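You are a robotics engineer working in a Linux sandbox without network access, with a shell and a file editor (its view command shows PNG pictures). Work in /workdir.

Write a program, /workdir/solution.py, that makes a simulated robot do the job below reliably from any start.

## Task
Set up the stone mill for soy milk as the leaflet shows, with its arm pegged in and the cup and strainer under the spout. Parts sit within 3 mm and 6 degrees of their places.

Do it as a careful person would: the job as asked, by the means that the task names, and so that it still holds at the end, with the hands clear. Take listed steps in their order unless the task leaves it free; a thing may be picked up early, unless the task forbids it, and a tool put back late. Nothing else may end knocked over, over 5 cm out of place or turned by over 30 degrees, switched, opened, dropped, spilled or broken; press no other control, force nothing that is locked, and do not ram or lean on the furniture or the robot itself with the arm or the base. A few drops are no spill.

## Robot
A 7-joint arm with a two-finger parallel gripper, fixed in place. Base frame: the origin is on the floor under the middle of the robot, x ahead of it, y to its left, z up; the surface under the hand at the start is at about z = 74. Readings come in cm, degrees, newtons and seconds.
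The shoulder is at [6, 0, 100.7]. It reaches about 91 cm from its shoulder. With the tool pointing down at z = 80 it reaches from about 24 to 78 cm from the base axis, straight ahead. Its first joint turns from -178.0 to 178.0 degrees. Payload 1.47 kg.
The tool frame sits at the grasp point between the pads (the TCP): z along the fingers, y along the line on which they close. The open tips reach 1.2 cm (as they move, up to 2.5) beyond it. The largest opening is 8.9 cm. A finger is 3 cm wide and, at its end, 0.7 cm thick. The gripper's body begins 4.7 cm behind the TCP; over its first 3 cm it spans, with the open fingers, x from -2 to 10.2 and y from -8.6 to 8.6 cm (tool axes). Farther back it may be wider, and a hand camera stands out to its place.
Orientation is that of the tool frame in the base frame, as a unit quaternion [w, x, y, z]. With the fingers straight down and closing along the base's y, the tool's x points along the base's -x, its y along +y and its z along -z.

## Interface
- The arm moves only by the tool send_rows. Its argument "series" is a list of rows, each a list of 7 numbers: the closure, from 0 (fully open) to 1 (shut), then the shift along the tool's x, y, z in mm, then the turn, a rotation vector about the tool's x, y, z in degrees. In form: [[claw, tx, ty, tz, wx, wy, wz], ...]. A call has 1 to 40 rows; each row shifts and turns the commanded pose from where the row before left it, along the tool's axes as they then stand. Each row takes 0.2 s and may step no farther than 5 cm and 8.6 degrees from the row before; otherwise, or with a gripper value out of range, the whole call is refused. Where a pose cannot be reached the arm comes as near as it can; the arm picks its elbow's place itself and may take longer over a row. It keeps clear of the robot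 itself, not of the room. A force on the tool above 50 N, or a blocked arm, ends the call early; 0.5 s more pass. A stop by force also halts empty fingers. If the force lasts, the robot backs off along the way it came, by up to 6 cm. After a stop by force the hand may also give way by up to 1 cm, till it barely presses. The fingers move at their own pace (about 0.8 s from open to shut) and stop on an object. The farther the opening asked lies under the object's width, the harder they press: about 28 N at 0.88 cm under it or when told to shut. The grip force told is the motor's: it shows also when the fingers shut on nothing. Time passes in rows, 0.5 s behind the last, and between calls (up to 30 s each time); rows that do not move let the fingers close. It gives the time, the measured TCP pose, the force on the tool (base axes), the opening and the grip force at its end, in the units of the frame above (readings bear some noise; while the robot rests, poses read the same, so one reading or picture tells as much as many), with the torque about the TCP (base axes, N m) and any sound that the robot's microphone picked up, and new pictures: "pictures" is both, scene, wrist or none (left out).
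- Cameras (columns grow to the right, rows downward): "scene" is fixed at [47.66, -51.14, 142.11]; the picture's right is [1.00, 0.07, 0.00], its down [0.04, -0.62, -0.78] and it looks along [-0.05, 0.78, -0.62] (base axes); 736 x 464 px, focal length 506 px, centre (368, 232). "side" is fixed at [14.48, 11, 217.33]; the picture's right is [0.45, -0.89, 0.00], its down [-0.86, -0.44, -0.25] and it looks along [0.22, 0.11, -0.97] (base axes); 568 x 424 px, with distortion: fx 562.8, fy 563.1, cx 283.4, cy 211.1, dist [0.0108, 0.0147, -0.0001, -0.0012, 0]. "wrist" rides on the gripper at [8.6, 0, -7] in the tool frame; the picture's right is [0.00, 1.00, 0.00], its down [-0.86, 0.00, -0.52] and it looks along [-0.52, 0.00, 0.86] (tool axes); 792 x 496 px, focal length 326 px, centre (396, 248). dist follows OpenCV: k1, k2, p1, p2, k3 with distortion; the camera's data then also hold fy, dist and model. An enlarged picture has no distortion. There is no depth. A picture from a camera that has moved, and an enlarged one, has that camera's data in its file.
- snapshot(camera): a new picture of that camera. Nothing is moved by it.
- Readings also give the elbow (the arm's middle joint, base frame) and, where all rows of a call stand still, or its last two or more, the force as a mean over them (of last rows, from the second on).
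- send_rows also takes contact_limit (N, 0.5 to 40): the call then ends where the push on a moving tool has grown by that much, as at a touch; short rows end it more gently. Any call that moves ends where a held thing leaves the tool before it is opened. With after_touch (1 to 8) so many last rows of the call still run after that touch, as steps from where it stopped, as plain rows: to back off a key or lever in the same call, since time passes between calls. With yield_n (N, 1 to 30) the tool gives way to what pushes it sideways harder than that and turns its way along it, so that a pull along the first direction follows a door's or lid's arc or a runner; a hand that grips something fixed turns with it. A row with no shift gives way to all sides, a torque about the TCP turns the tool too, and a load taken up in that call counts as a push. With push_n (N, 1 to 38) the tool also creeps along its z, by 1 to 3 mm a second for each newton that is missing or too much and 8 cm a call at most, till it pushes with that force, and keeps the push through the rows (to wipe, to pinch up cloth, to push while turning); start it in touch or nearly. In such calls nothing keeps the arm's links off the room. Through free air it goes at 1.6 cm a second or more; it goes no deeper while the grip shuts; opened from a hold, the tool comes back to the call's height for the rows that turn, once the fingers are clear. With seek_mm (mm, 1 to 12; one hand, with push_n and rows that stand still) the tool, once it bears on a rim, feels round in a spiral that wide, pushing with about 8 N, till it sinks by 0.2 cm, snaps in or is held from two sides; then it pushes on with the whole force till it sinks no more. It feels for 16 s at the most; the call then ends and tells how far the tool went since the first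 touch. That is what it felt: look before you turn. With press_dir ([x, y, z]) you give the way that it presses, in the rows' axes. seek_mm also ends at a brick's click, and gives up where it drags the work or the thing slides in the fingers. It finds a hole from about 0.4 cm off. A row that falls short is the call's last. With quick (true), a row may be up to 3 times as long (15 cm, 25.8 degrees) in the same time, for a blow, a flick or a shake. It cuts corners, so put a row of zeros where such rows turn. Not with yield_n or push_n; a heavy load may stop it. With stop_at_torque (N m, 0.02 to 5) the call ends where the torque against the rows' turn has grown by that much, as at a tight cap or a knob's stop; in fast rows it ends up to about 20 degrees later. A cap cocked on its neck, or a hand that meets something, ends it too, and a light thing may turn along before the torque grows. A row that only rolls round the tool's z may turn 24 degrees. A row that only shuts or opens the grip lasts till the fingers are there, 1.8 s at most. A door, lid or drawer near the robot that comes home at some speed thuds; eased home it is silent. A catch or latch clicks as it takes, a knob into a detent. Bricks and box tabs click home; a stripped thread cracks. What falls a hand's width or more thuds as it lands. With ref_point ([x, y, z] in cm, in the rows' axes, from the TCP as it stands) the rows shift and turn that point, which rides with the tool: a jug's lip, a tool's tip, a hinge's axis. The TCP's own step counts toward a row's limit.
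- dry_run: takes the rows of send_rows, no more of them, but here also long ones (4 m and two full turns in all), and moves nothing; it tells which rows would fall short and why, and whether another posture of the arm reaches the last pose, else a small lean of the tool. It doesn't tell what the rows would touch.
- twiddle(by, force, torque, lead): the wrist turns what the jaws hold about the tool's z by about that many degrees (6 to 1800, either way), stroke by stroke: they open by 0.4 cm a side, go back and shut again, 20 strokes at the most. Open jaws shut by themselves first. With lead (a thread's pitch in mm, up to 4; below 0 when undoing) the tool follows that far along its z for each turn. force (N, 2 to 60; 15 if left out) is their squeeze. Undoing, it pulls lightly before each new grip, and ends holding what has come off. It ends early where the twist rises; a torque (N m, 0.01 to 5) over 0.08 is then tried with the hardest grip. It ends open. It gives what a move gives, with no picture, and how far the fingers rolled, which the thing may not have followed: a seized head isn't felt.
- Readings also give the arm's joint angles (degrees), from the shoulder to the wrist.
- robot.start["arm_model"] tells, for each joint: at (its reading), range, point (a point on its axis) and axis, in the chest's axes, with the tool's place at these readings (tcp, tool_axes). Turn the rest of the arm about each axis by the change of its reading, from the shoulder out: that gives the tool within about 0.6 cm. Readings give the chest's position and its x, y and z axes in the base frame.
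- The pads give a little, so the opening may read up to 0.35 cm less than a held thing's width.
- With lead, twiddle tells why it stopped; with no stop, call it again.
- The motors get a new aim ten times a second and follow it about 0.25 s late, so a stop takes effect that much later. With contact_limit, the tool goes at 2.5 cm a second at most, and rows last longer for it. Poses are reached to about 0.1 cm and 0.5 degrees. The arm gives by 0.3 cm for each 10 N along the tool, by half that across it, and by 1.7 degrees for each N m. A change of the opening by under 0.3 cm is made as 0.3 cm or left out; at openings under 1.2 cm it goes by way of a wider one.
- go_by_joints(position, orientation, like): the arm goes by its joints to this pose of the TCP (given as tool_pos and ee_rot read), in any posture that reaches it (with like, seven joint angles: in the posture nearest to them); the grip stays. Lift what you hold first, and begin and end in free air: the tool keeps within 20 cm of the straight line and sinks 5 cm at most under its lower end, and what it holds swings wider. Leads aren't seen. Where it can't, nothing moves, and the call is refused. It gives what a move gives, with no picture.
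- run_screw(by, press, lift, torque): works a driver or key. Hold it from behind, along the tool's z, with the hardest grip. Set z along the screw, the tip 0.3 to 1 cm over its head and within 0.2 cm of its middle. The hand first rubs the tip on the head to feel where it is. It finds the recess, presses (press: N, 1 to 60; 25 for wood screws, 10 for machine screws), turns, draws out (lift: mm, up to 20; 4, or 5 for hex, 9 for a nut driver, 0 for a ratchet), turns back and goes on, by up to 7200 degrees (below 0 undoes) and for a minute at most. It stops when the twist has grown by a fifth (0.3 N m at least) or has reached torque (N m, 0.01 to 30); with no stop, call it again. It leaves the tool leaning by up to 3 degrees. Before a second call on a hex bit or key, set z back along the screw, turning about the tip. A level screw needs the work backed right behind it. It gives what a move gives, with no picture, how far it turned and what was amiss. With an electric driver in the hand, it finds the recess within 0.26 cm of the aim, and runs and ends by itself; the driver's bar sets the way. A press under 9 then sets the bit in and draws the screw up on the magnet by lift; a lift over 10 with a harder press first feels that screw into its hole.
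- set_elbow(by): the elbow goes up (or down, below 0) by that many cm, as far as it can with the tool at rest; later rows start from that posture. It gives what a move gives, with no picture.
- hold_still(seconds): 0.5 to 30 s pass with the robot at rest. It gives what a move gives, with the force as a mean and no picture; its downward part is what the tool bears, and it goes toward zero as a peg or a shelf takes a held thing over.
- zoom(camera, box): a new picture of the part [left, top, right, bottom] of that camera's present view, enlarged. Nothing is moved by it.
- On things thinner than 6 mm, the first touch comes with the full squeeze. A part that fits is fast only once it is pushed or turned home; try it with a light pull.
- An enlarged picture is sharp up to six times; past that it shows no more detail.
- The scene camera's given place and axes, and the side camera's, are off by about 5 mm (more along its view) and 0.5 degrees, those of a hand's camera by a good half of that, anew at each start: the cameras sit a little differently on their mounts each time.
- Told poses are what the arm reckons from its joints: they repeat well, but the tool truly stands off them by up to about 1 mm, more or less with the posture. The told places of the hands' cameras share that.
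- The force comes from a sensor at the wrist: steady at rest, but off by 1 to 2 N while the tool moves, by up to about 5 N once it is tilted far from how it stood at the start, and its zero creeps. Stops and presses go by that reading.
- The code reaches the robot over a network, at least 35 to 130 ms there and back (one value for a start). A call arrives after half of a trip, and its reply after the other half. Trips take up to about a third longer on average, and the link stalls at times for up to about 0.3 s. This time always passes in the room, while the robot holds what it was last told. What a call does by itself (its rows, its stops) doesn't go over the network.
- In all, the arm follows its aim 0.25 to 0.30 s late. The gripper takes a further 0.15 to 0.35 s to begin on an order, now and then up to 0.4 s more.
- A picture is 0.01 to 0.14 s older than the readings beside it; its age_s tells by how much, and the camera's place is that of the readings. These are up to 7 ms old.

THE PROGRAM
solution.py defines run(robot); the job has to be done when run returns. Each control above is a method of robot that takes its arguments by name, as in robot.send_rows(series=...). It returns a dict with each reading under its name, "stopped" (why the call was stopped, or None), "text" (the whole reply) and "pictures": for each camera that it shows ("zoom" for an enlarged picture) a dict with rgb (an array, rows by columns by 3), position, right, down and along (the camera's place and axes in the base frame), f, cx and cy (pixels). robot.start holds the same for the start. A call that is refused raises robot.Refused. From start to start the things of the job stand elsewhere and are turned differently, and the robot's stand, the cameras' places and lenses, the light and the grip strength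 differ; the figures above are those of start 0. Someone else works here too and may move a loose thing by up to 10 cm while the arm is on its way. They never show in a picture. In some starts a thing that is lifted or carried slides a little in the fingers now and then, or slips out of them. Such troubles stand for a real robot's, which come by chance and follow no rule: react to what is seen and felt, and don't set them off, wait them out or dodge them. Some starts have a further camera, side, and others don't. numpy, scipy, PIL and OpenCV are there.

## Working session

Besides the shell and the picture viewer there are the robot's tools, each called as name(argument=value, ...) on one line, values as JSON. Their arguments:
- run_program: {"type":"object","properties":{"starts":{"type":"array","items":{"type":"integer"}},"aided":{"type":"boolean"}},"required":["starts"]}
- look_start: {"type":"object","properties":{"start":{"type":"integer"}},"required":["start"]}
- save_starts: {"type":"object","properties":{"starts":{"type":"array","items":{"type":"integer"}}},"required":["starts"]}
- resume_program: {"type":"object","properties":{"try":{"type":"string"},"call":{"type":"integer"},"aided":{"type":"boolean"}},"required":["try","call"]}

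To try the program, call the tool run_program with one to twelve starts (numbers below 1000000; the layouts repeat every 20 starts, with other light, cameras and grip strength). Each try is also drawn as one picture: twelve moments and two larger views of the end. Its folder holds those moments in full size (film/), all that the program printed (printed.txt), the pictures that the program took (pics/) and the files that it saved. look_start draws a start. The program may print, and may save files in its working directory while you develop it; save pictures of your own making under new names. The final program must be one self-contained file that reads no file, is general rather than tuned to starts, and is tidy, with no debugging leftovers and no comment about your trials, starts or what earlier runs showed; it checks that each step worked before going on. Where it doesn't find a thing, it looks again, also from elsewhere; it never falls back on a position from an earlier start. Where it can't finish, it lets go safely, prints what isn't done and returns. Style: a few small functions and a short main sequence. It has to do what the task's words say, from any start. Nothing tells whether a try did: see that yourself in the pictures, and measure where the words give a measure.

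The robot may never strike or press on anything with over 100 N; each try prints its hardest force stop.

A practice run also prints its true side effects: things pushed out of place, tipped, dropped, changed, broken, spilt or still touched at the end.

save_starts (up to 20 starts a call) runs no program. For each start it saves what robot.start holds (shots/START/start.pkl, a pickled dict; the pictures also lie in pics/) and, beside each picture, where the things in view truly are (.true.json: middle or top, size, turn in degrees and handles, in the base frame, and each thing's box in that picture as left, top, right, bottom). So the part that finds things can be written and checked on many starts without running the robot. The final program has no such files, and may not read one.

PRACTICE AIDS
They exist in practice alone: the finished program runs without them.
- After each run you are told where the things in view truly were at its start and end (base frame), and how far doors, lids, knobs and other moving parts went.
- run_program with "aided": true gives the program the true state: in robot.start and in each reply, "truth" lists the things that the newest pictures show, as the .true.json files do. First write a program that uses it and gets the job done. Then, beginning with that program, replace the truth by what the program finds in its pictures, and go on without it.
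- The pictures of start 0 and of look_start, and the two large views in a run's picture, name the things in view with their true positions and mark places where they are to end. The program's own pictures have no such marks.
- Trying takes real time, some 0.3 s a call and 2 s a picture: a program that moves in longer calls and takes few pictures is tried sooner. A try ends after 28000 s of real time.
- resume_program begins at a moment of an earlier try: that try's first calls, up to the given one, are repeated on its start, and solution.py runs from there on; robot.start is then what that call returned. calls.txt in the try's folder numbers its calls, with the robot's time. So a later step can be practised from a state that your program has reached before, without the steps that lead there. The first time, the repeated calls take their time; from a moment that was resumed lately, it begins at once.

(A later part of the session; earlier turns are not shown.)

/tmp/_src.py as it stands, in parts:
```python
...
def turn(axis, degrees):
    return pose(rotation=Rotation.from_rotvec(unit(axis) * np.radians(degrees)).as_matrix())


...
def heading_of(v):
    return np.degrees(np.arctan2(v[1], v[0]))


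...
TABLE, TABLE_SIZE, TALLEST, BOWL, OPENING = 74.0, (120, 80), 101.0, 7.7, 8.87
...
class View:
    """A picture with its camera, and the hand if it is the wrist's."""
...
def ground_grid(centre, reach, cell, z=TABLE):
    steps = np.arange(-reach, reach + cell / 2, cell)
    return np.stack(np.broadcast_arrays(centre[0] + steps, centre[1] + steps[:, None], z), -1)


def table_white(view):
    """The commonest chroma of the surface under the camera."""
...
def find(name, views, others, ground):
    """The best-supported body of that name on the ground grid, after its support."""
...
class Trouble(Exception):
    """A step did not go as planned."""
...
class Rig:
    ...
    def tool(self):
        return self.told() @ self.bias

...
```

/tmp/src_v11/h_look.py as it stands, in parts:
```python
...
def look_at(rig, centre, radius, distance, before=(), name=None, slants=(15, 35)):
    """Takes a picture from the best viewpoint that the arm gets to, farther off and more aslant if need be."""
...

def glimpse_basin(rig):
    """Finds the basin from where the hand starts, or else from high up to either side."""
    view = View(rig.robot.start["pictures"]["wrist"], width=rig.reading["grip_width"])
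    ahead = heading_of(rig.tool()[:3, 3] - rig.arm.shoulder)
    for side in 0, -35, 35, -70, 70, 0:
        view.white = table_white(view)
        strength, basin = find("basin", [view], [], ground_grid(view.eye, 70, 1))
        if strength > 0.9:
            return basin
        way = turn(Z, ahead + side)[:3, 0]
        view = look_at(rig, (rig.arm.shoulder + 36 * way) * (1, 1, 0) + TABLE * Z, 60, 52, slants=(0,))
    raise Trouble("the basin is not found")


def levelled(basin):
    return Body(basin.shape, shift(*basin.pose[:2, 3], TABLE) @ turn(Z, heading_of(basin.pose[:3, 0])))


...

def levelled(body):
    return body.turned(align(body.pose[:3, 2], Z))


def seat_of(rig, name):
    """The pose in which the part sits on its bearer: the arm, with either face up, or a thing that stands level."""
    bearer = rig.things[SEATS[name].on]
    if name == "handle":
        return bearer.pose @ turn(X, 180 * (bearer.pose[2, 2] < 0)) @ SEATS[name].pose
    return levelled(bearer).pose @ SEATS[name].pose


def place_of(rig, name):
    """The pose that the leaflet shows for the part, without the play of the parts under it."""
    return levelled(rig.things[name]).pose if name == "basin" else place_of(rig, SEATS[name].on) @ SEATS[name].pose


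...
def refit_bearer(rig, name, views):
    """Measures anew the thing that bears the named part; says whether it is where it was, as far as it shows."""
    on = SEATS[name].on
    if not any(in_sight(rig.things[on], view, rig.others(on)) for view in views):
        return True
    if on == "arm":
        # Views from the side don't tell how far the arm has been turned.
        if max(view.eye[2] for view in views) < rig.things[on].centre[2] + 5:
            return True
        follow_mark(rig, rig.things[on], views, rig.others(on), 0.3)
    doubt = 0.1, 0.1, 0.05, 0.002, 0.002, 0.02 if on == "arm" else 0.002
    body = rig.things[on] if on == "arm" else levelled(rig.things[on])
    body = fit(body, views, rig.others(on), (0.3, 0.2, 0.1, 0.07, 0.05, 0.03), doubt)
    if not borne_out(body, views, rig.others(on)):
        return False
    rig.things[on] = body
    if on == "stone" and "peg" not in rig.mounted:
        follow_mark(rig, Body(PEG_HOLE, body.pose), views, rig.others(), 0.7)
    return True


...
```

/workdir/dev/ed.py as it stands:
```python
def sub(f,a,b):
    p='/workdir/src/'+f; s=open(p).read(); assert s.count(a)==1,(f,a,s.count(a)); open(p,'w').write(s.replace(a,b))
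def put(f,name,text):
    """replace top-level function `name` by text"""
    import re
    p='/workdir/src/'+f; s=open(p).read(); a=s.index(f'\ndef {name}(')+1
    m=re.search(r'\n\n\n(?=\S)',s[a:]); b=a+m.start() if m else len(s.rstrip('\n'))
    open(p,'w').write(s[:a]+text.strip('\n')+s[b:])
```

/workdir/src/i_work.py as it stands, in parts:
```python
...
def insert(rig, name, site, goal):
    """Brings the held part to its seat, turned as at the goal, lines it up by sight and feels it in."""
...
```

```bash
cd /workdir && python3 - <<'E'
import sys; sys.path.insert(0,'dev')
from ed import *
sub('h_look.py','def levelled(body):\n','def upright(body):\n')
sub('h_look.py','return levelled(bearer).pose @','return upright(bearer).pose @')
sub('h_look.py','return levelled(rig.things[name]).pose if name == "basin" else','return rig.things[name].pose if name == "basin" else')
sub('h_look.py','else levelled(rig.things[on])','else upright(rig.things[on])')
E
grep -n "^LEVEL\|^NEAR\|^SURE" src/*.py; cat src/i_work.py
```

```text
src/c_vision.py:5:SURE = 0.9
src/c_vision.py:6:LEVEL, NEAR = (3, 3, 0.02, 0.001, 0.001, 0.1), (0.1, 0.1, 0.1, 0.03, 0.03, 0.03)


# ---------------------------------------------------------------- handling parts

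def nosing(inside, lift=0.0, pitch=0.0):
    """The mill's arm in the frame of its seat, with its tip so far inside the socket, raised, and nose up."""
    return shift(SEATS["arm"].depth - inside, 0, lift) @ turn(Y, pitch)


def site_at(rig, name, T, seated=False, ignoring=()):
    """The site of a part at a pose, or at its seat."""
    if name in ROUND and abs(T[2, 2]) < 0.999:
        T = T @ turn(Z, heading_of(T[2, :3]))
    approach = [T @ nosing(*stop, 10) @ inverse(T) for stop in ((0, -0.2), (-2, 1.5)) if seated and name == "arm"]
    others, fall = rig.others(name, *ignoring), SEATS[name].fall * seated
    return Site(T @ SYMMETRIES[name], SHAPES[name], rig.table, others, fall, approach)


def plan(rig, name, *sites):
    return plan_grasp(name, sites, rig.arm, rig.posture(), rig.noise)


def has_room(rig, relief, tools, slack=0.3):
    """Whether the shut hand, if raised by the slack, and the arm's links have room at these poses near by."""
    postures = rig.arm.solve(tools, np.tile(rig.posture(), (len(tools), 1)), 6)[0]
    hand = relief.hand_rise(tools, rig.grasp.width, np.inf, (0.05, 0.2)) - slack
    return max(hand.max(), relief.rise(rig.arm.links(postures), 5).max()) < 0


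def last_look(rig, name, lying):
    """The pose of the part under the hand, measured again unless something hides it."""
    body, others = Body(SHAPES[name], lying), rig.others(name)
    view = rig.picture(body.centre, body.shape.radius + 1.5)
    if not in_sight(body, view, others):
        return lying
    seen = fit(body, [view], others, (0.3, 0.2, 0.1, 0.05), (0.05, 0.05, 0.05, 0.005, 0.005, 0.005))
    if not borne_out(seen, [view], others) or np.linalg.norm(seen.centre - body.centre) > 0.35:
        raise Trouble("it has moved")
    return seen.pose


def draw_out(rig):
    """Takes a held part that lies under the mill's bowl or arm out sideways, by the shortest way that the hand has."""
    mill = Relief(rig.table, [rig.things[name] for name in ("basin", *rig.mounted)])
    points = apply(rig.tool() @ rig.held.pose, rig.held.shape.creases[:, :3])
    if points[:, 2].min() > TABLE + 3 or mill.top(points, 0.2).max() < TABLE + BOWL:
        return
    relief, raised = relief_of(rig), shift(z=np.clip(TABLE + BOWL - 0.4 - points[:, 2].max(), 0.2, 1.8)) @ rig.tool()
    for length, way in product(range(1, 10), SPINS[:, :3, 0]):
        tools = np.array([pose(share * length * way) @ raised for share in (0.25, 0.5, 0.75, 1)])
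        if mill.top(points + length * way, 0.9).max() < TABLE + BOWL and has_room(rig, relief, tools):
            rig.taken_from = pose(length * way) @ rig.taken_from
            for tool in raised, tools[-1]:
                rig.glide(tool, 0.3, contact_limit=5)
            return


def take_hold(rig, name, grasp, lying):
    """Shuts the fingers on the part that lies at this pose."""
    rig.grip(grasp.width + 2 * grasp.gap)
    travel(rig, shift(z=4) @ lying @ grasp.tool)
    lying = last_look(rig, name, lying)
    tool = lying @ grasp.tool
    for height, pace in (1.5, 0.5), (0.5, 0.2), (0, 0.1):
        if not rig.glide(shift(z=height) @ tool, pace, contact_limit=4) and rig.tool()[2, 3] > tool[2, 3] + 0.2:
            raise Trouble("the fingers met something")
    rig.grip(0)
    if not -0.55 < rig.reading["grip_width"] - grasp.width < 0.4:
        rig.grip(grasp.width + 2 * grasp.gap)
        raise Trouble("the grip is not as wide as it should be")
    rig.held, rig.held_name, rig.grasp, rig.taken_from = Body(SHAPES[name], inverse(grasp.tool)), name, grasp, lying
    rig.mounted.discard(name)
    del rig.things[name]
    draw_out(rig)


def let_go(rig):
    rig.unload()
    rig.grip(rig.grasp.width + 2 * rig.grasp.gap)
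    rig.glide(shift(z=3) @ rig.tool(), 0.6)


def slid_pose(body, view, others):
    """The best-supported of the poses to which a part may have slid or swung between the pads, after its support."""
    held = inverse(view.tool) @ body.pose
    slid = [fit(Body(body.shape, view.tool @ shift(x, 0, z) @ turn(Y, degrees) @ held), [view], others, (0.35, 0.2))
            for x, z, degrees in product((-1.4, -0.7, 0, 0.7, 1.4), (-0.7, 0, 0.7, 1.4), range(-30, 31, 15))]
    return best_fit(sorted(slid, key=lambda rival: -edge_support(rival, [view], others, 0.1))[:6], [view], others)


def measure_held(rig):
    """Measures how the part sits in the fingers."""
    view = rig.picture(apply(rig.tool(), rig.held.centre), rig.held.shape.radius + 1.5)
    first, others = view.hand.pop(), rig.others()
    if not in_sight(first, view, others):
        return
    body = fit(first, [view], others, (0.3, 0.2, 0.15, 0.1, 0.07, 0.05, 0.03), NEAR)
    if edge_support(body, [view], others, power=0) < 0.7:
        strength, rival = slid_pose(first, view, others)
        if strength > support(body, [view], others) + 0.04 + 0.08 * np.linalg.norm(rival.centre - body.centre):
            body = fit(rival, [view], others, (0.05, 0.03), NEAR)
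    if not borne_out(body, [view], others):
        raise Trouble("it has slipped")
    rig.held = Body(body.shape, inverse(view.tool) @ body.pose)


def lower_in(rig, goal, depth, slack):
    """Lowers the tool to the goal, feeling round for the hole if the part meets its rim; says whether it got in."""
    for short in 0.5, 0.2:
        rig.glide(shift(z=depth + short) @ goal, 0.1, contact_limit=5)
    rig.glide(shift(z=-slack) @ goal, 0.1, contact_limit=4)
    if rig.tool()[2, 3] > goal[2, 3] + 0.25:
        rig.send([np.zeros(6)] * 3, push_n=8, seek_mm=3, press_dir=rig.down())
    return rig.tool()[2, 3] < goal[2, 3] + 0.3


def probe_in(rig, goal, depth, slack):
    """Feels for the hole with light touches, at the goal and round it; says whether the part got in."""
    for aim in [goal] + [pose(offset) @ goal for offset in circle(0.15, 0, 1)[::3, :3]]:
        for short in 0.35, 0.25:
            rig.glide(shift(z=depth + short) @ aim, 0.1)
        rig.glide(shift(z=depth / 3) @ aim, 0.04, contact_limit=2.5)
        if rig.tool()[2, 3] < aim[2, 3] + 0.6 * depth:
            rig.glide(shift(z=-slack) @ aim, 0.06, contact_limit=4)
        if rig.tool()[2, 3] < aim[2, 3] + 0.3:
            return True
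    return False


def slide_in(rig, seat, tool_at):
    """Noses the arm into its socket, lowers it onto the floor, levels it and slides it home; says whether it got in."""
    def tip():
        """How far inside the socket, and how high, the tip is."""
        x, _, z = apply(inverse(seat) @ rig.tool(), rig.held.pose[:3, 3])
        return SEATS["arm"].depth - x, z

    rig.glide(tool_at(nosing(-0.3, 0.3, 10)), 0.1, contact_limit=5)
    rig.glide(tool_at(nosing(0.3, 0.3, 10)), 0.04, contact_limit=2.5)
    rig.glide(tool_at(nosing(tip()[0], -0.2, 10)), 0.04, contact_limit=2.5)
    floor = tip()[1] - 0.04
    for inside, lift, pitch in (0.5, floor, 5), (0.9, floor, 0), (2.3, floor / 2, 0), (SEATS["arm"].depth + 0.15, 0, 0):
        rig.glide(tool_at(nosing(inside, lift, pitch)), 0.07, contact_limit=5)
        if tip()[0] < inside - 0.35:
            break
    if tip()[0] > 2:
        return True
    rig.glide(pose((tip()[0] + 1) * seat[:3, 0]) @ rig.tool(), 0.2)
    return False


def true_up(rig):
    """Moves the seated part that is still held to its place, within its play and by turning the stone."""
    name = rig.held_name
    if name == "arm":
        degrees = -swivel_of(rig)
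        rig.glide(swivel(rig, degrees) @ rig.tool(), 0.1, contact_limit=10)
        note_swivel(rig, degrees)
    elif name in ("stone", "handle", "hopper", "strainer"):
        # The stone is left a little to one side, since the arm pushes it back as it slides home.
        aside = 0.15 * (name == "stone") * place_of(rig, name)[:3, 0]
        way = way_to_place(rig, name, apply(rig.tool(), rig.held.centre))
        rig.glide(pose(way + aside) @ rig.tool(), 0.08, contact_limit=8)
        if name == "handle":
            note_swivel(rig, -swivel_of(rig))


def line_up(rig, name, site, tool_at, near):
    """Measures the held part and its seat, and brings the part to the near pose before the seat."""
    measure_held(rig)
    if not refit_bearer(rig, name, [rig.picture(site.poses[0][:3, 3], 9 if SEATS[name].on == "basin" else 6)]):
        raise Trouble("its seat has moved")
    if not has_room(rig, site.relief, tool_at(np.eye(4))[None], site.fall + 0.3):
        raise Trouble("as it now sits in the fingers, the hand has no room")
    rig.glide(tool_at(near), 0.3, contact_limit=5)
    if not rig.is_at(tool_at(near), 0.8):
        raise Trouble("the way to its seat is blocked")
    measure_held(rig)


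def insert(rig, name, site, goal):
    """Brings the held part to its seat, turned as at the goal, lines it up by sight and feels it in."""
    def tool_at(offset):
        return seat_of(rig, name) @ offset @ spin @ rig.held.back

    spin, depth = inverse(seat_of(rig, name)) @ goal, SEATS[name].depth
    far, near = (nosing(-gap, 0.3 + gap / 2, 10) if name == "arm" else shift(z=depth + gap) for gap in (1.5, 0.8))
    travel(rig, tool_at(far))
    for _ in range(3):
        line_up(rig, name, site, tool_at, near)
        if name == "arm":
            got_in = slide_in(rig, seat_of(rig, name), tool_at)
        else:
            # A firm push on the handle would tip the stone, and one on the spout would turn it in the fingers.
            feel_in = probe_in if name in ("handle", "spout") else lower_in
            fall = min(site.rise(tool_at(np.eye(4))[None], rig.grasp)[0], site.fall)
            got_in = feel_in(rig, tool_at(shift(z=fall)), depth - fall, 0 if fall else 0.25)
        if got_in:
            true_up(rig)
            return let_go(rig)
        rig.glide(tool_at(far), 0.3)
    raise Trouble("it does not go in")


def parking_spots(rig, name):
    """A few free, flat spots for the part, at an easy reach."""
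    relief = Relief(rig.table, rig.others(name))
    spots = apply(rig.table, np.mgrid[-42:49:3, -31:20:3, :1].reshape(3, -1).T)
    spots[:, 2] = relief.top(spots, 0.45)
    disc = np.vstack([circle(radius, 0, 1)[:, :3] for radius in np.arange(SHAPES[name].radius + 1, 0.5, -1)])
    flat = (abs(relief.top(spots[:, None] + disc, 0.45) - spots[:, 2:]).max(1) < 0.1) & (spots[:, 2] < TABLE + 1.5)
    crowding = sum(np.minimum(relief.top(spots, margin) - spots[:, 2], 6) for margin in (4, 7.5, 11))
    reach = np.linalg.norm((spots - rig.arm.shoulder)[:, :2], axis=1)
    costs = crowding + abs(reach - 48) / 4 + 3 * rig.noise(len(spots))
    costs[~flat | (np.linalg.norm(spots - rig.things[name].centre, axis=1) < 7)] = np.inf
    for _ in range(3):
        spot = spots[costs.argmin()]
        costs[np.linalg.norm(spots - spot, axis=1) < 10] = np.inf
        yield spot


def parking_poses(rig, name):
    """Poses, after their costs, in which the part rests as it is best taken from, or else as it does now."""
    shape, now = SHAPES[name], pose(rotation=rig.things[name].pose[:3, :3])
    lying = [turn(Z, side) @ turn(Y, 90) @ turn(Z, 180) for side in (0, 70, -70, 115, -115)]
    handy = lying[:3] if name in PINS else [np.eye(4), turn(Z, 90)] + lying[1:] * (name != "arm")
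    unturned = [(10, now)] * (name not in PINS)
    if name == "arm" and abs(now[2, 2]) < 0.5:
        # No grip turns the arm from its edge onto its face, but it sinks there if it is left leaning like this.
        handy, unturned = [turn(Z, side) @ turn(X, 52) for side in range(0, 360, 90)], []
    for spot in parking_spots(rig, name):
        inward = turn(Z, heading_of(rig.arm.shoulder - spot))
        for cost, turned in [(0, inward @ T) for T in handy] + unturned:
            turned = turned @ pose(-shape.centre)
            yield cost, pose(spot + (0.1 - apply(turned, shape.creases[:, :3])[:, 2].min()) * Z) @ turned


def set_down(rig, T):
    """Lowers the held part to this pose, as far as the hand has room to, or till it touches, and lets go."""
    tool = T @ rig.held.back
    travel(rig, shift(z=2) @ tool)
    with suppress(Trouble):
        measure_held(rig)
    if rig.held:
        if has_room(rig, relief_of(rig), (T @ rig.held.back)[None]):
            tool = T @ rig.held.back
        rig.glide(shift(z=1.6) @ tool, 0.3, contact_limit=5)
        rig.glide(shift(z=-0.4) @ tool, 0.1, contact_limit=3)
        let_go(rig)


def park(rig, name, lying, seat=None):
    """Moves a part to a free spot, from which it can go on to its seat if that is given; says whether it could."""
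    options = []
    for extra, T in parking_poses(rig, name):
        site = site_at(rig, name, T)
        cost, grasp, poses = plan(rig, name, lying, site)
        if grasp:
            options.append((extra + cost + (plan(rig, name, site, seat)[0] if seat else 0), grasp, poses))
            if options[-1][0] < 9:
                break
    if options:
        _, grasp, (start, goal) = min(options, key=lambda option: option[0])
        take_hold(rig, name, grasp, start)
        set_down(rig, goal)
    return bool(options)


def drag(rig, name):
    """Presses the shut fingers on the part and draws it to where it has more room; says whether there was a way."""
    body, relief = rig.things[name], Relief(rig.table, rig.others(name))
    skin = body.skin()[:, :3]
    top = skin[(skin[:, 2] - 0.2 * np.linalg.norm((skin - body.centre)[:, :2], axis=1)).argmax()]
    leans = 0, 25, 45, 65
    tools = np.vstack([pose(top) @ SPINS @ shift(-0.3) @ turn(Y, 180 + lean) @ shift(1.5, 0, -tip_reach(0))
                       for lean in leans])
    ways = np.tile(SPINS[:, :3, 0], (len(leans), 1))
    costs = stance_costs(rig.arm, rig.posture(), relief, tools)[1] + 2 * rig.noise(len(tools))
    costs += 0.5 * np.maximum(np.linalg.norm((top + 4 * ways - rig.arm.shoulder)[:, :2], axis=1) - 62, 0)
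    for length in 0.5, 2, 4:
        costs += 3 * np.clip(relief.top(skin + length * ways[:, None], 0.45) - skin[:, 2].min(), 0, 2).mean(1)
        drawn = np.array([pose((length - 0.5) * way) for way in ways]) @ tools
        costs[relief.hand_rise(drawn, 0, 0.1) > 0.1] = np.inf
    if np.isfinite(costs.min()):
        tool, way = tools[costs.argmin()], ways[costs.argmin()]
        rig.grip(0)
        travel(rig, shift(z=1.5) @ tool)
        rig.glide(shift(z=0.3) @ tool, 0.2, contact_limit=4)
        stroke = [pose(max(length, 0) * way) @ tool for length in np.arange(-1.6, 4.1, 0.2)]
        rig.follow(stroke, push_n=4, press_dir=rig.down())
        rig.glide(shift(z=2) @ rig.tool(), 0.2)
    return np.isfinite(costs.min())


def make_room(rig, name):
    """Drags a part that the fingers can't get at into the open, or parks the loose part that is in their way."""
    body = rig.things[name]
    loose = [other for other in list(SEATS)[list(SEATS).index(name) + 1:] if other in rig.things]
    alone, crowded = (plan(rig, name, site_at(rig, name, body.pose, ignoring=gone))[1] for gone in (loose, ()))
    if (crowded or not alone) and drag(rig, name):
        return
    gaps = {other: rig.things[other].distance(body.skin()[:, :3], 30).min() for other in loose}
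    for other in sorted((other for other in loose if gaps[other] < 12), key=gaps.get)[:2]:
        if inspect(rig, other) and park(rig, other, site_at(rig, other, rig.things[other].pose)):
            return
    raise Trouble("the fingers can't get at it")


def adjust(rig, name):
    """Takes the arm or its handle where it sits, and moves it to where it belongs."""
    _, grasp, poses = plan(rig, name, site_at(rig, name, rig.things[name].pose))
    if not grasp:
        raise Trouble("the fingers can't get at it")
    take_hold(rig, name, grasp, poses[0])
    if name == "arm" and "peg" not in rig.mounted:
        seat = seat_of(rig, name)
        jutting = seat[:3, 0] @ (poses[0] - seat)[:3, 3]
        rig.glide(pose(-(jutting + 0.1) * seat[:3, 0]) @ rig.tool(), 0.07, contact_limit=8)
    true_up(rig)
    let_go(rig)


def advance(rig, name):
    """Takes the part to its seat, or else to where it is more easily taken from."""
    if np.less(misfit(rig, name), {"arm": (2.6, 15), "handle": (0.28, 5)}.get(name, 0)).all():
        return adjust(rig, name)
    if name == "arm" and "peg" in rig.things and misfit(rig, "peg")[0] < 1:
        return park(rig, "peg", site_at(rig, "peg", rig.things["peg"].pose))
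    lying, seat = site_at(rig, name, rig.things[name].pose), site_at(rig, name, seat_of(rig, name), True)
    cost, grasp, poses = plan(rig, name, lying, seat)
    if cost > 7.5 + 2 * rig.luck and plan(rig, name, lying)[1] and park(rig, name, lying, seat):
        return
    if not grasp:
        return make_room(rig, name)
    take_hold(rig, name, grasp, poses[0])
    insert(rig, name, seat, poses[1])


def recover(rig, name):
    """After a trouble: puts back what is held, finds that part again, and looks at all that may have been moved."""
    if rig.held:
        set_down(rig, rig.taken_from)
    dropped, rig.dropped = rig.dropped, None
    if dropped:
        search(rig, dropped)
    survey_mill(rig)
    for mat, names in HOMES.items():
        if name in names and rig.luck > 0.3:
            survey_parts(rig, set(names) - rig.mounted, rig.things[mat].centre)


def mount(rig, name):
    """Looks for the part, and lists it as mounted if it is in its seat; else moves it on."""
    if name not in rig.things or not inspect(rig, name):
        search(rig, name)
    if is_seated(rig, name):
        rig.mounted.add(name)
    else:
        advance(rig, name)


def missing(rig):
    return [name for name in SEATS if name not in rig.mounted]


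def assemble(rig):
    """Works on the first part that is missing, till none is."""
    goes, troubled = Counter(), False
    while missing(rig):
        name = missing(rig)[0]
        rig.luck = 0.12 * goes[name]
        goes[name] += 1
        if goes[name] > 24:
            raise Trouble(f"the {name} could not be put in place")
        try:
            (recover if troubled or rig.dropped else mount)(rig, name)
            troubled = False
        except (Trouble, rig.robot.Refused) as trouble:
            print(f"Trouble with the {name}: {trouble}.")
            troubled = True


def survey(rig):
    """Finds the room and the parts, with other views if it fails."""
    for attempt in range(3):
        rig.luck = attempt
        with suppress(Trouble, rig.robot.Refused):
            survey_room(rig)
            for mat in "mat", "rack":
                survey_parts(rig, HOMES[mat], rig.things[mat].centre)
            return
    raise Trouble("the mill is not found")


def stand_clear(rig):
    """Puts back what is still held, or else lowers it where it is, and raises the hand."""
    with suppress(Trouble, rig.robot.Refused):
        if rig.held:
            set_down(rig, rig.taken_from)
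    with suppress(Trouble, rig.robot.Refused):
        if rig.held:
            rig.glide(shift(z=TABLE - rig.tool()[2, 3]) @ rig.tool(), 0.2, contact_limit=3)
            let_go(rig)
    with suppress(Trouble, rig.robot.Refused):
        lift_clear(rig, relief_of(rig))


def run(robot):
    rig = Rig(robot)
    try:
        survey(rig)
        for _ in range(3):
            assemble(rig)
            survey_mill(rig)
            if not missing(rig):
                break
    except Exception as trouble:
        print(f"Stopped: {trouble!r}.")
    stand_clear(rig)
    print(f"Not seen in place: {', '.join(missing(rig))}." if missing(rig) else "The mill is set up.")
```

```bash
cd /workdir && ls runs | tail -15; ls runs/035_start4007 runs/035_start4007/pics; cat runs/035_start4007/printed.txt | cut -c1-200 | head -40
```

```text
033_start3016
033_start3018
034_start3004
035_start4000
035_start4002
035_start4004
035_start4005
035_start4006
035_start4007
035_start4010
035_start4011
035_start4014
035_start4015
035_start4017
035_start4019
runs/035_start4007:
calls.txt
film
film.png
log.txt
pics
printed.txt
solution.py

runs/035_start4007/pics:
000_scene.json
000_scene.png
000_side.json
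000_side.png
000_wrist.json
000_wrist.png
005_zoom.json
005_zoom.png
009_zoom.json
009_zoom.png
014_zoom.json
014_zoom.png
019_zoom.json
019_zoom.png
025_zoom.json
025_zoom.png
030_zoom.json
030_zoom.png
034_zoom.json
034_zoom.png
038_zoom.json
038_zoom.png
043_zoom.json
043_zoom.png
049_zoom.json
049_zoom.png
055_zoom.json
055_zoom.png
060_zoom.json
060_zoom.png
064_zoom.json
064_zoom.png
068_zoom.json
068_zoom.png
073_zoom.json
073_zoom.png
079_zoom.json
079_zoom.png
085_zoom.json
085_zoom.png
090_zoom.json
090_zoom.png
Stopped: Trouble('the mill is not found').
Not seen in place: pivot, stone, arm, peg, handle, hopper, cup, strainer, spout.
```

```bash
cd /workdir && python3 - <<'E'
import sys; sys.path.insert(0,'dev')
from ed import *
sub('h_look.py','return rig.things[name].pose if name == "basin" else','return upright(rig.things[name]).pose if name == "basin" else')
from PIL import Image
ims=[Image.open(f'runs/035_start4007/pics/{n}.png').convert('RGB') for n in ('000_wrist','005_zoom','009_zoom','014_zoom')]
W=Image.new('RGB',(1584,992))
for k,i in enumerate(ims): W.paste(i.resize((792,496)),(792*(k%2),496*(k//2)))
W.save('/tmp/v4007.png')
E
head -c 2500 runs/035_start4007/log.txt; echo; cat src/d_search.py
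```

```text
    0 c0 survey_room
    5 c0  find basin 0.13 [71.8 1.1 80.1]
   18 c4  find basin 0.35 [-3.8 -1.1 79.8]
   32 c7  find basin 0.29 [-11.6 -10.4 79.7]
   52 c11  find basin 0.87 [43.4 42.7 80.3]
   81 c15  find basin 0.31 [-31.2 -23.4 80.1]
  110 c20  find basin 0.86 [43.4 42.5 80.0]
  119 c24  TROUBLE the basin is not found
  119 c24 survey_room
  147 c24  find basin 0.13 [71.8 1.1 80.1]
  172 c27  find basin 0.35 [22.5 -0.6 80.0]
  192 c30  find basin 0.33 [-29.1 -11.0 80.2]
  225 c34  find basin 0.32 [-10.7 -7.6 79.8]
  259 c39  find basin 0.39 [1.4 5.8 80.0]
  290 c44  find basin 0.80 [43.4 42.7 80.1]
  299 c48  TROUBLE the basin is not found
  299 c48 survey_room
  316 c48  find basin 0.13 [71.8 1.1 80.1]
  341 c51  find basin 0.26 [19.7 -4.3 80.1]
  371 c54  find basin 0.32 [-32.0 -14.6 80.1]
  398 c58  find basin 0.62 [43.4 42.7 80.2]
  433 c63  find basin 0.35 [7.1 -18.6 80.2]
  465 c68  find basin 0.83 [43.5 42.5 80.1]
  474 c72  TROUBLE the basin is not found
  475 c72 TROUBLE the mill is not found
  475 c72 end 157.8 cpu 65 MB 146



# ---------------------------------------------------------------- finding things

def likeness(chroma, colour):
    """From -1 to 1: how much rather the pixels are of this colour than of the others."""
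    odds = {}
    for name, (red, blue, red_spread, blue_spread, link) in COLOURS.items():
        a, b = (chroma[..., 0] - red) / red_spread, (chroma[..., 1] - blue) / blue_spread
        far = (a * a - 2 * link * a * b + b * b) / (1 - link ** 2)
        odds[name] = (1 + far / 4) ** -3 / (red_spread * blue_spread * np.sqrt(1 - link ** 2))
    anything = 0.05 + 0.03 * sum(odds.values()) + 0.3 * (odds["table"] + odds["mat"])
    own = odds[colour] * (3 if colour in ("table", "mat") else 1)
    return (own - anything) / (own + anything)


def ground_grid(centre, reach, cell, z=TABLE):
    steps = np.arange(-reach, reach + cell / 2, cell)
    return np.stack(np.broadcast_arrays(centre[0] + steps, centre[1] + steps[:, None], z), -1)


def table_white(view):
    """The commonest chroma of the surface under the camera."""
    points = ground_grid(view.eye + 15 * view.camera[:3, 2], 30, 1.5).reshape(-1, 3)
    chroma = view.chroma(view.project(points[view.shows(points)])[None])[0] + view.white
    white = np.median(chroma, 0)
    for width in np.geomspace(0.06, 0.02, 12):
        white = np.average(chroma, 0, bell(chroma - white, width).prod(1) + 1e-12)
    return white


def find_plate(corners, tone, views, masks, frame, reach):
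    """The pose within reach (x, y, heading) of the frame at which a plate's tone stands out best along its rim."""
    sides = np.roll(corners, -1, 0) - corners
    rim = np.vstack([spread(a, a + side, np.linalg.norm(side) / 10) for a, side in zip(corners, sides)])
    inward = np.repeat(unit(np.roll(sides, -1, 0)), 10, 0)
    pixels, images = np.mgrid[:792:3, :496:3].T, []
    for view in views:
        seen = view.shows(view.unproject(pixels.reshape(-1, 2), 100), masks).reshape(pixels.shape[:2])
        images.append(np.where(seen, tone(view, pixels), np.nan).astype(np.float32))
    random = np.random.default_rng(0)
    tries = random.uniform(-1, 1, (12000, 3)) * reach
    for strip in 2.5, 2, 1.5, 1, 0.7:
        poses = np.tile(np.eye(4), (len(tries), 1, 1))
        poses[:, :2, 3] = tries[:, :2]
        poses[:, :3, :3] = Rotation.from_rotvec(tries[:, 2:] * Z, degrees=True).as_matrix()
        inner, outer = (apply(frame @ poses, rim + way * inward) for way in (strip, -strip))
        rises = [sample(image, view.project(inner) / 3) - sample(image, view.project(outer) / 3)
                 for view, image in zip(views, images)]
        contrast = np.nansum(np.clip(rises, -1, 1), 0) / (np.isfinite(rises).sum(0) + 0.5)
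        best = np.argsort(-contrast.sum(1))[:40]
        tries = np.repeat(tries[best], 50, 0) + random.normal(0, 0.6 * strip, (2000, 3))
    return frame @ poses[best[0]]


def oblong(size, z):
    return np.array([(-1, -1, 0), (1, -1, 0), (1, 1, 0), (-1, 1, 0)]) * (*size, 0) / 2 + z * Z


def find_table(basin, views, shoulder):
    """The table's frame: x along its front, y away from the robot."""
    ahead = shift(*basin.centre[:2], TABLE) @ turn(Z, heading_of(basin.centre - shoulder) - 90)
    return find_plate(oblong(TABLE_SIZE, 0), lambda view, at: sample(view.logs, at)[..., 1], views, [basin],
                      ahead @ shift(y=10), (25, 22, 35))


def find_furniture(basin, views, table):
    """The two mats and the leaflet."""
    found = {}
    for name, side in ("rack", -1), ("mat", 1):
        found[name] = find_plate(oblong((23, 19), 1), lambda view, at: likeness(view.chroma(at), "mat"), views, [basin],
                                 table @ shift(28 * side, -10), (24, 24, 40))
    plate = np.array([(-21, 0, 0), (21, 0, 0), (21, 15.25, 26.5), (-21, 15.25, 26.5)])
    found["leaflet"] = find_plate(plate, lambda view, at: np.clip(view.chroma(at)[..., 1] / 0.07, 0, 1), views, [basin],
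                                  table @ shift(y=12), (28, 16, 30))
    return {name: fit(Body(SHAPES[name], T), views, [basin], (0.8, 0.6, 0.4, 0.2, 0.1, 0.1), LEVEL)
            for name, T in found.items()}


def colour_map(points, views, colour, masks):
    """The likeness at a grid of points, over the views that show them."""
    total, count = -0.05, 0.3
    for view in views:
        seen = view.shows(points.reshape(-1, 3), masks).reshape(points.shape[:2])
        total, count = total + seen * likeness(view.chroma(view.project(points)), colour), count + seen
    return (total / count).astype(np.float32)


class Patch:
    """The colours of one view round a place, against which silhouettes of one shape are scored."""

    def __init__(self, view, shape, place, reach, masks, others):
        self.view, self.shape, self.place = view, shape, place
        self.cell = 1.3 * shape.step * view.scale(place)
        self.half, self.slack = (int(length / (1.3 * shape.step)) + 4 for length in (1.2 * shape.radius, reach))
        pixels = view.project(place) + self.cell * ground_grid((0, 0), self.half + self.slack, 1)[..., :2]
        depth, flat = view.f / view.scale(place), pixels.reshape(-1, 2)
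        seen = view.shows(view.unproject(flat, max(depth - shape.radius, 1)), others)
        seen &= view.shows(view.unproject(flat, 3 * depth), masks)
        chroma = view.chroma(pixels)
        self.maps = [(likeness(chroma, colour) * seen.reshape(pixels.shape[:2])).astype(np.float32)
                     for colour in shape.colours]
        self.weight = seen.mean() + 1e-6

    def scores(self, body, offsets):
        """Up to 1, for each offset of the body: its colours lie under its silhouette, and not round it."""
        points, middle = apply(body.pose, self.shape.skin[:, :3]), self.view.project(body.centre)
        order = np.argsort(-apply(self.view.back, points)[:, 2])
        cells = np.round((self.view.project(points) - middle) / self.cell)
        x, y = np.clip(cells + self.half, 0, 2 * self.half)[order].T
        paint = np.zeros((2 * self.half + 1,) * 2, np.uint8)
        paint[y.astype(int), x.astype(int)] = self.shape.paint[order] + 1
        inside = np.sign(paint)
        ring = cv2.dilate(inside, np.ones((5, 5))) - inside
        parts = [(image, paint == k + 1) for k, image in enumerate(self.maps)] + [(-np.max(self.maps, 0), ring)]
        total = sum(cv2.matchTemplate(image, mask.astype(np.float32), cv2.TM_CCORR) for image, mask in parts)
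        at = (self.view.project(body.centre + offsets) - self.view.project(self.place)) / self.cell + self.slack
        return sample(total, at[None])[0] / (inside.sum() + ring.sum())


def colour_masks(shape, others):
    """The known bodies that could be taken for this shape by their colour."""
    return [body for body in others if body.shape is SHAPES["leaflet"] or any(
        likeness(np.array(COLOURS[theirs][:2]), shape.colours[0]) > -0.5 for theirs in body.shape.colours)]


def colour_support(body, views, others):
    patches = [Patch(view, body.shape, body.centre, 0, colour_masks(body.shape, others), others) for view in views]
    return np.average([patch.scores(body, np.zeros((1, 3)))[0] for patch in patches],
                      weights=[patch.weight for patch in patches])


def likely_places(shape, views, others, ground, count):
    """The places over the ground grid where the shape's first colour gathers."""
    masks, cell = colour_masks(shape, others), ground[0, 1, 0] - ground[0, 0, 0]
    blobs = []
    for height in 0.25, 0.6, 1, 1.4:
        likely = np.maximum(colour_map(ground + height * shape.radius * Z, views, shape.colours[0], masks), 0) ** 2
        narrow, wide = (cv2.GaussianBlur(likely, (0, 0), share * shape.radius / cell) for share in (0.3, 0.7))
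        blobs.append(narrow - wide)
    likely = np.max(blobs, 0)
    places, least = [], max(0.2 * likely.max(), 0.01)
    while len(places) < count and likely.max() > least:
        places.append(ground.reshape(-1, 3)[likely.argmax()])
        likely[np.linalg.norm(ground - places[-1], axis=2) < 1.2 * shape.radius] = 0
    return places


def resting_turns(name):
    rolls = [turn(X, roll) for roll in (0, 90, 135, 180, 225, 270)]
    lying = {"basin": rolls[:1], "arm": rolls[:2], "spout": rolls + [turn(Y, -90)]}.get(name, [ON_EDGE])
    standing = [np.eye(4), turn(X, 180)] * (name in (*ROUND, "stone"))
    return standing + [spin @ T for spin in SPINS for T in lying]


def best_silhouette(bodies, patches, reach):
    """For each of the bodies, its score and the body shifted to where its silhouette fits best."""
    shape = bodies[0].shape
    offsets = np.mgrid[-reach:reach:15j, -reach:reach:15j, -0.5:0.5:3j].reshape(3, -1).T
    found = []
    for body in bodies:
        scores = sum(patch.weight * patch.scores(body, offsets) for patch in patches)
        scores = scores / sum(patch.weight for patch in patches) - 0.02 * abs(offsets[:, 2])
        found.append((scores.max(), Body(shape, pose(offsets[scores.argmax()]) @ body.pose)))
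    return sorted(found, key=lambda pair: -pair[0])


def guesses_at(name, place, views, others):
    """A few unlike poses in which the thing may rest at this place, with their scores and the views of it."""
    shape = SHAPES[name]
    reach = 0.8 + 0.35 * shape.radius
    bodies = [Body(shape, T @ pose(-shape.centre)) for T in resting_turns(name)]
    bodies = [Body(shape, pose(place - body.skin()[:, 2].min() * Z) @ body.pose) for body in bodies]
    middle = np.mean([body.centre for body in bodies], 0)
    patches = [Patch(view, shape, middle, 1.5 * reach + 1.5, colour_masks(shape, others), others)
               for view in views if view.shows(middle[None])[0]]
    guesses = []
    for score, body in best_silhouette(bodies, patches, reach) if patches else ():
        fresh = all(np.linalg.norm(as_step(body.back @ other.pose)[3:]) > 0.9 for _, other, _ in guesses)
        if fresh and len(guesses) < 4 or np.allclose(body.pose[:3, :3], np.eye(3)):
            guesses.append((score, body, [view for view in views if view.shows(np.array([middle, body.centre])).any()]))
    return guesses


def support(body, views, others):
    """Up to 2: how well edges and colours bear the body out."""
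    return edge_support(body, views, others) + colour_support(body, views, others)


def best_fit(bodies, views, others):
    """The support and the body that comes out best when each is fitted to its edges."""
    fitted = [fit(body, views, others, (0.35, 0.25, 0.2, 0.15, 0.1, 0.07, 0.05)) for body in bodies]
    return max(((support(body, views, others), body) for body in fitted), key=lambda pair: pair[0])


def rivals(name, body):
    """The poses that this one is easily mistaken for."""
    leaned = [body.turned(turn(axis, degrees)) for axis in (X, Y) for degrees in (-13, 13)]
    own_turns = {"pivot": [], "spout": [(X, 180), (Y, 180), (Z, 180)], "arm": [(Z, 180), (X, 30), (X, -30)]}
    return leaned + [body.turned(turn(body.pose[:3, :3] @ axis, degrees))
                     for axis, degrees in own_turns.get(name, [(X, 180)])]


def polish(name, best, views, others):
    """Goes on to a rival pose for as long as one fits the views better."""
    for _ in range(0 if name == "basin" else 4):
        rival = best_fit(rivals(name, best[1]), views, others)
        if rival[0] < best[0] + 0.01:
            break
        best = rival
    return spun_to_holes(best[1], views, others) if name == "stone" else best


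def spun_to_holes(stone, views, others):
    """The stone turned about its axis till its two holes lie on dark spots, after its support."""
    spins, darkness = np.array([stone.pose @ turn(Z, degrees) for degrees in range(360)]), 0
    for view in views:
        for hole, degrees in ((3.75, 0, 3.6), 11), ((-1.4, 0, 3.6), 30):
            spots = apply(spins, [hole])[:, 0]
            green = sample(view.logs, view.project(spots)[None])[0, :, 1]
            beside = np.minimum(np.roll(green, degrees), np.roll(green, -degrees))
            darkness += np.maximum(beside - green, 0) * view.shows(spots, [stone, *others])
    best = gaussian_filter1d(darkness, 4, mode="wrap").argmax()
    stone = fit(Body(stone.shape, spins[best]), views, others, (0.15, 0.1, 0.07, 0.05, 0.04))
    return support(stone, views, others), stone


def find(name, views, others, ground):
    """The best-supported body of that name on the ground grid, after its support."""
    places = likely_places(SHAPES[name], views, others, ground, 6)
    guesses = [guess for place in places for guess in guesses_at(name, place, views, others)]
    guesses.sort(key=lambda guess: -guess[0])
    fits = [(best_fit([body], showing, others), showing) for score, body, showing in guesses[:10]
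            if score > guesses[0][0] - 0.3]
    fits.sort(key=lambda entry: -entry[0][0])
    return max([(0, None)] + [polish(name, *entry, others) for entry in fits[:2]], key=lambda pair: pair[0])
```

View /tmp/v4007.png

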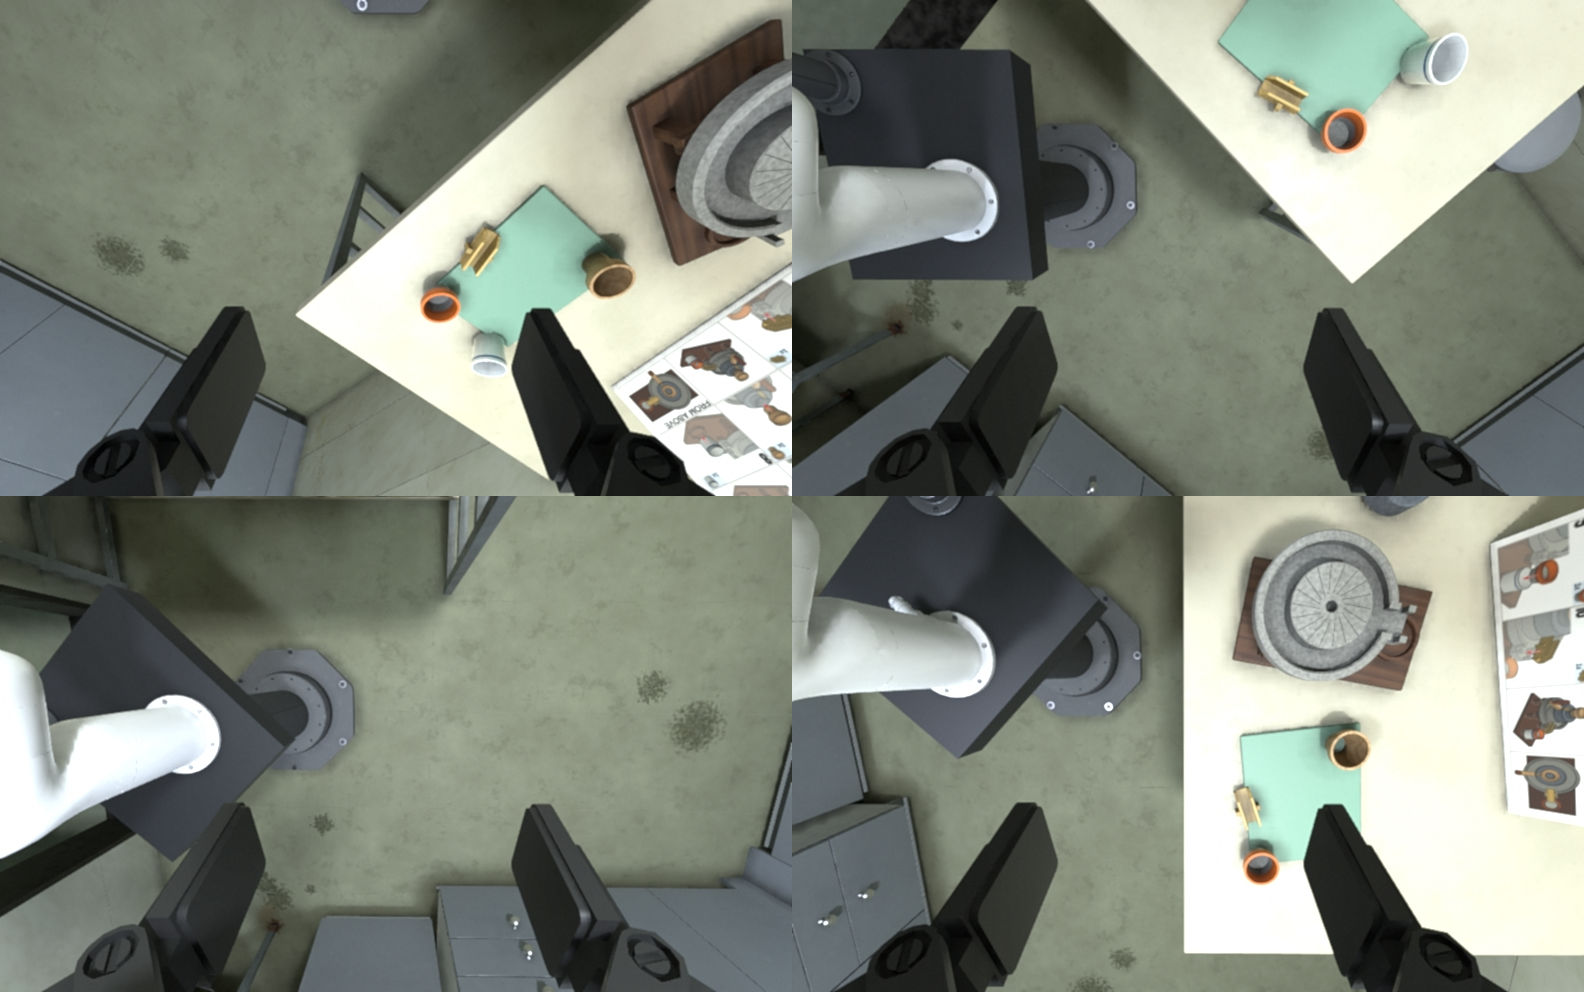

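```bash
cd /workdir && python3 - <<'E'
import sys; sys.path.insert(0,'dev')
from ed import *
put('h_look.py','glimpse_basin','''
def glimpse_basin(rig):
    """Finds the basin from where the hand starts, or else from high up to either side."""
    view = View(rig.robot.start["pictures"]["wrist"], width=rig.reading["grip_width"])
    ahead, finds = heading_of(rig.tool()[:3, 3] - rig.arm.shoulder), []
    for side in 0, 35, -35, 70, -70, 0:
        view.white = table_white(view)
        finds.append(find("basin", [view], [], ground_grid(view.eye, 70, 1)))
        if finds[-1][0] > 0.75:
            break
        way = turn(Z, ahead + side)[:3, 0]
        view = look_at(rig, (rig.arm.shoulder + 36 * way) * (1, 1, 0) + TABLE * Z, 60, 52, slants=(0,))
    strength, basin = max(finds, key=lambda pair: pair[0])
    if strength < 0.45:
        raise Trouble("the basin is not found")
    return basin
''')
E
for s in 4000 4002 4004 4005 4006 4010 4011 4014 4015 4017 4019; do echo "== $s"; grep -m3 -i "find basin" runs/035_start$s/log.txt | cut -c1-80; grep -m1 -i "mounting" runs/035_start$s/log.txt | cut -c1-160;  cut -c1-110 runs/035_start$s/printed.txt | sort | uniq -c | sort -rn | head -8; done
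```

```text
== 4000
    4 c0  find basin 1.35 [48.7 34.6 79.7]
   40 c22  find basin 1.26 [48.6 34.6 80.0]
  140 c29 mounting [-0.2 -0.2 -2.6]mm[0.0 0.1 -0.2] basin [47.64 30.41 74.10]
      1 Trouble with the arm: it has slipped out.
      1 The mill is set up.
== 4002
    8 c0  find basin 1.27 [45.1 31.8 79.9]
   56 c22  find basin 1.32 [44.7 31.9 80.1]
  162 c29 mounting [0.6 0.8 -1.3]mm[0.1 0.0 -0.3] basin [42.71 28.05 74.18]
      1 The mill is set up.
== 4004
    4 c0  find basin 1.29 [54.0 4.5 80.3]
   67 c23  find basin 1.06 [54.4 4.7 79.5]
  164 c30 mounting [-0.4 -1.3 8.7]mm[-0.2 0.2 0.2] basin [55.38 8.90 73.68]
      3 Trouble with the spout: the grip is not as wide as it should be.
      1 The mill is set up.
== 4005
   10 c0  find basin 1.23 [52.1 -7.2 80.4]
   69 c23  find basin 1.15 [52.2 -7.2 80.0]
  173 c30 mounting [-1.7 0.5 3.6]mm[0.2 0.0 -0.3] basin [47.85 -7.40 74.14]
      1 Trouble with the spout: it has slipped out.
      1 The mill is set up.
== 4006
    4 c0  find basin 1.12 [42.7 39.1 80.2]
   58 c23  find basin 1.18 [42.7 39.1 79.9]
  153 c29 mounting [-0.5 -2.4 3.6]mm[-0.4 0.0 -0.3] basin [46.46 41.25 74.03]
      1 Not seen in place: handle.
== 4010
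    4 c0  find basin 1.37 [49.7 48.2 80.0]
   49 c23  find basin 1.20 [49.5 48.4 80.0]
  146 c30 mounting [0.2 -0.5 -0.9]mm[-0.0 0.2 0.1] basin [45.75 46.32 74.10]
      2 Trouble with the strainer: it has slipped out.
      1 The mill is set up.
== 4011
    4 c0  find basin 0.36 [80.2 56.9 79.9]
   25 c5  find basin 0.33 [-1.3 -1.3 79.8]
   54 c8  find basin 0.21 [-10.8 -9.5 79.9]
  227 c41 mounting [0.6 -0.5 3.1]mm[0.0 0.1 0.2] basin [42.83 39.18 73.77]
      1 The mill is set up.
== 4014
    4 c0  find basin 0.67 [47.9 -1.8 80.1]
   21 c4  find basin 0.97 [49.9 3.1 80.1]
   88 c27  find basin 1.00 [49.6 3.9 79.2]
  192 c35 mounting [1.8 -5.6 7.4]mm[-0.2 -0.4 0.7] basin [45.43 2.01 73.37]
      8 Trouble with the pivot: it does not go in.
      3 Trouble with the peg: the fingers can't get at it.
      1 Trouble with the peg: its seat has moved.
      1 Trouble with the peg: it has moved.
      1 Stopped: RuntimeError('dev cap on calls').
      1 Not seen in place: peg, handle, hopper, cup, strainer, spout.
== 4015
    4 c0  find basin 1.32 [51.4 6.6 80.1]
   53 c22  find basin 1.12 [51.3 6.7 80.4]
  155 c29 mounting [1.9 0.3 -2.8]mm[0.2 0.0 0.1] basin [46.96 5.65 74.51]
      3 Trouble with the pivot: its seat has moved.
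      3 Trouble with the peg: it has slipped out.
      2 Trouble with the peg: its seat has moved.
      2     return all(self.note(self.robot.send_rows(series=rows[k:k + 40], **options)) for k in range(0, len(rows), 
      1 ^^^^^^^^
      1 Trouble with the stone: it has slipped out.
      1 Stopped: RuntimeError('dev cap on calls').
      1 RuntimeError: dev cap on calls
== 4017
   16 c0  find basin 0.49 [54.3 47.9 80.2]
   42 c5  find basin 0.33 [-3.4 -1.3 79.9]
   71 c8  find basin 0.33 [-11.1 -9.6 79.8]
  243 c40 mounting [3.3 -4.3 5.3]mm[-0.7 -0.5 0.6] basin [53.83 43.88 73.55]
      3 Trouble with the peg: it is not found.
      3 Trouble with the peg: it has moved.
      1 Trouble with the pivot: it has moved.
      1 Trouble with the arm: the fingers met something.
      1 Stopped: RuntimeError('dev cap on calls').
      1 Not seen in place: peg, handle, hopper, cup, strainer, spout.
== 4019
   11 c0  find basin 1.41 [44.4 39.8 80.1]
   60 c22  find basin 1.21 [44.8 39.9 79.6]
  163 c28 mounting [-0.0 -1.9 5.1]mm[-0.4 -0.0 -0.1] basin [48.96 40.99 73.72]
      4 Trouble with the stone: no free way.
      2 Trouble with the stone: the fingers can't get at it.
      2 Trouble with the pivot: it is not found.
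      1 Trouble with the stone: it is not found.
      1 Trouble with the arm: the fingers can't get at it.
      1 Stopped: RuntimeError('dev cap on calls').
      1 Not seen in place: pivot, stone, arm, peg, handle, hopper, spout.
```

```bash
cd /workdir && tail -40 runs/035_start4006/log.txt | cut -c1-190
```

```text
 1670 c501  stray peg [-0.1 0.7 0.0]
 1671 c501  seen handle True col 0.89 edge 0.79 [40.81 49.74 90.56] tilt 1.7 yaw 123.1 
 1671 c501  seated handle False [0.13 1.44] swivel 1.36 [0.12 -0.00 -0.06]
 1671 c501  stray handle [2.9 0.0 0.0]
 1671 c501  seen hopper True col 0.92 edge 0.72 [46.41 41.25 91.79] tilt 0.2 yaw 123.3 
 1671 c501  seated hopper True [0.15 0.16]  [0.06 0.13 0.04]
 1671 c501  stray hopper [1.4 0.3 0.0]
 1672 c501  seen strainer True col 0.75 edge 0.77 [34.83 33.76 80.41] tilt 0.4 yaw -147.2 
 1672 c501  seated strainer True [0.14 0.42]  [0.07 0.12 0.00]
 1672 c501  stray strainer [1.1 0.6 -0.0]
 1673 c501  seen spout True col 0.87 edge 0.81 [38.52 36.12 84.37] tilt 0.4 yaw -147.1 
 1673 c501  seated spout True [0.15 0.44]  [0.15 0.01 0.03]
 1673 c501  stray spout [1.2 0.8 -0.0]
 1691 c508 seen handle True col 0.88 edge 0.74 [41.00 49.72 90.55] tilt 1.5 yaw 124.4 
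 1694 c508 seen arm True col 0.90 edge 0.84 [42.91 46.87 87.75] tilt 0.3 yaw 123.6 
 1694 c508 seat moved [-0.2 -1.6 0.2]mm[0.0 -0.0 -0.8]
 1694 c508 seated handle True [0.09 1.32] swivel 0.47 [0.02 0.01 -0.08]
 1694 c508 stray handle [1.0 0.2 0.0]
 1694 c508 survey_mill
 1707 c515  swing off: from [63 8 6 87 -19 91 -96] asked [75 5 -0 92 -23 91 -144] got [64 6 12 92 -25 91 -143] 
 1717 c521  seen basin True col 0.70 edge 0.53 [42.81 38.90 79.95] tilt 0.0 yaw -147.2 
 1720 c521  seen arm True col 0.86 edge 0.64 [42.83 46.79 87.77] tilt 0.2 yaw 124.4 
 1720 c521  seated arm True [0.07 0.86] swivel 1.37 [0.01 0.05 -0.05]
 1720 c521  stray arm [1.2 0.8 0.0]
 1720 c521  seen peg True col 0.88 edge 0.73 [44.52 44.34 89.52] tilt 0.5 yaw 124.0 
 1720 c521  seated peg True [0.10 0.51]  [-0.07 -0.00 -0.06]
 1720 c521  stray peg [-0.0 1.0 0.0]
 1721 c521  seen handle True col 0.88 edge 0.75 [40.83 49.68 90.56] tilt 1.7 yaw 125.2 
 1721 c521  seated handle False [0.15 1.59] swivel 1.37 [0.10 0.01 -0.11]
 1721 c521  stray handle [2.7 0.6 0.0]
 1721 c521  seen hopper True col 0.90 edge 0.58 [46.43 41.25 91.84] tilt 0.6 yaw 123.3 
 1721 c521  seated hopper True [0.15 0.64]  [0.04 0.11 0.09]
 1721 c521  stray hopper [1.1 0.4 -0.0]
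 1722 c521  seen strainer True col 0.75 edge 0.73 [34.84 33.77 80.46] tilt 0.5 yaw -147.2 
 1722 c521  seated strainer True [0.14 0.54]  [0.05 0.12 0.05]
 1722 c521  stray strainer [0.9 0.5 -0.0]
 1722 c521  seen spout True col 0.87 edge 0.75 [38.53 36.12 84.45] tilt 0.4 yaw -147.1 
 1722 c521  seated spout True [0.18 0.38]  [0.14 0.01 0.11]
 1722 c521  stray spout [1.1 0.9 -0.0]
 1723 c521 end 911.7 cpu 232 MB 259
```

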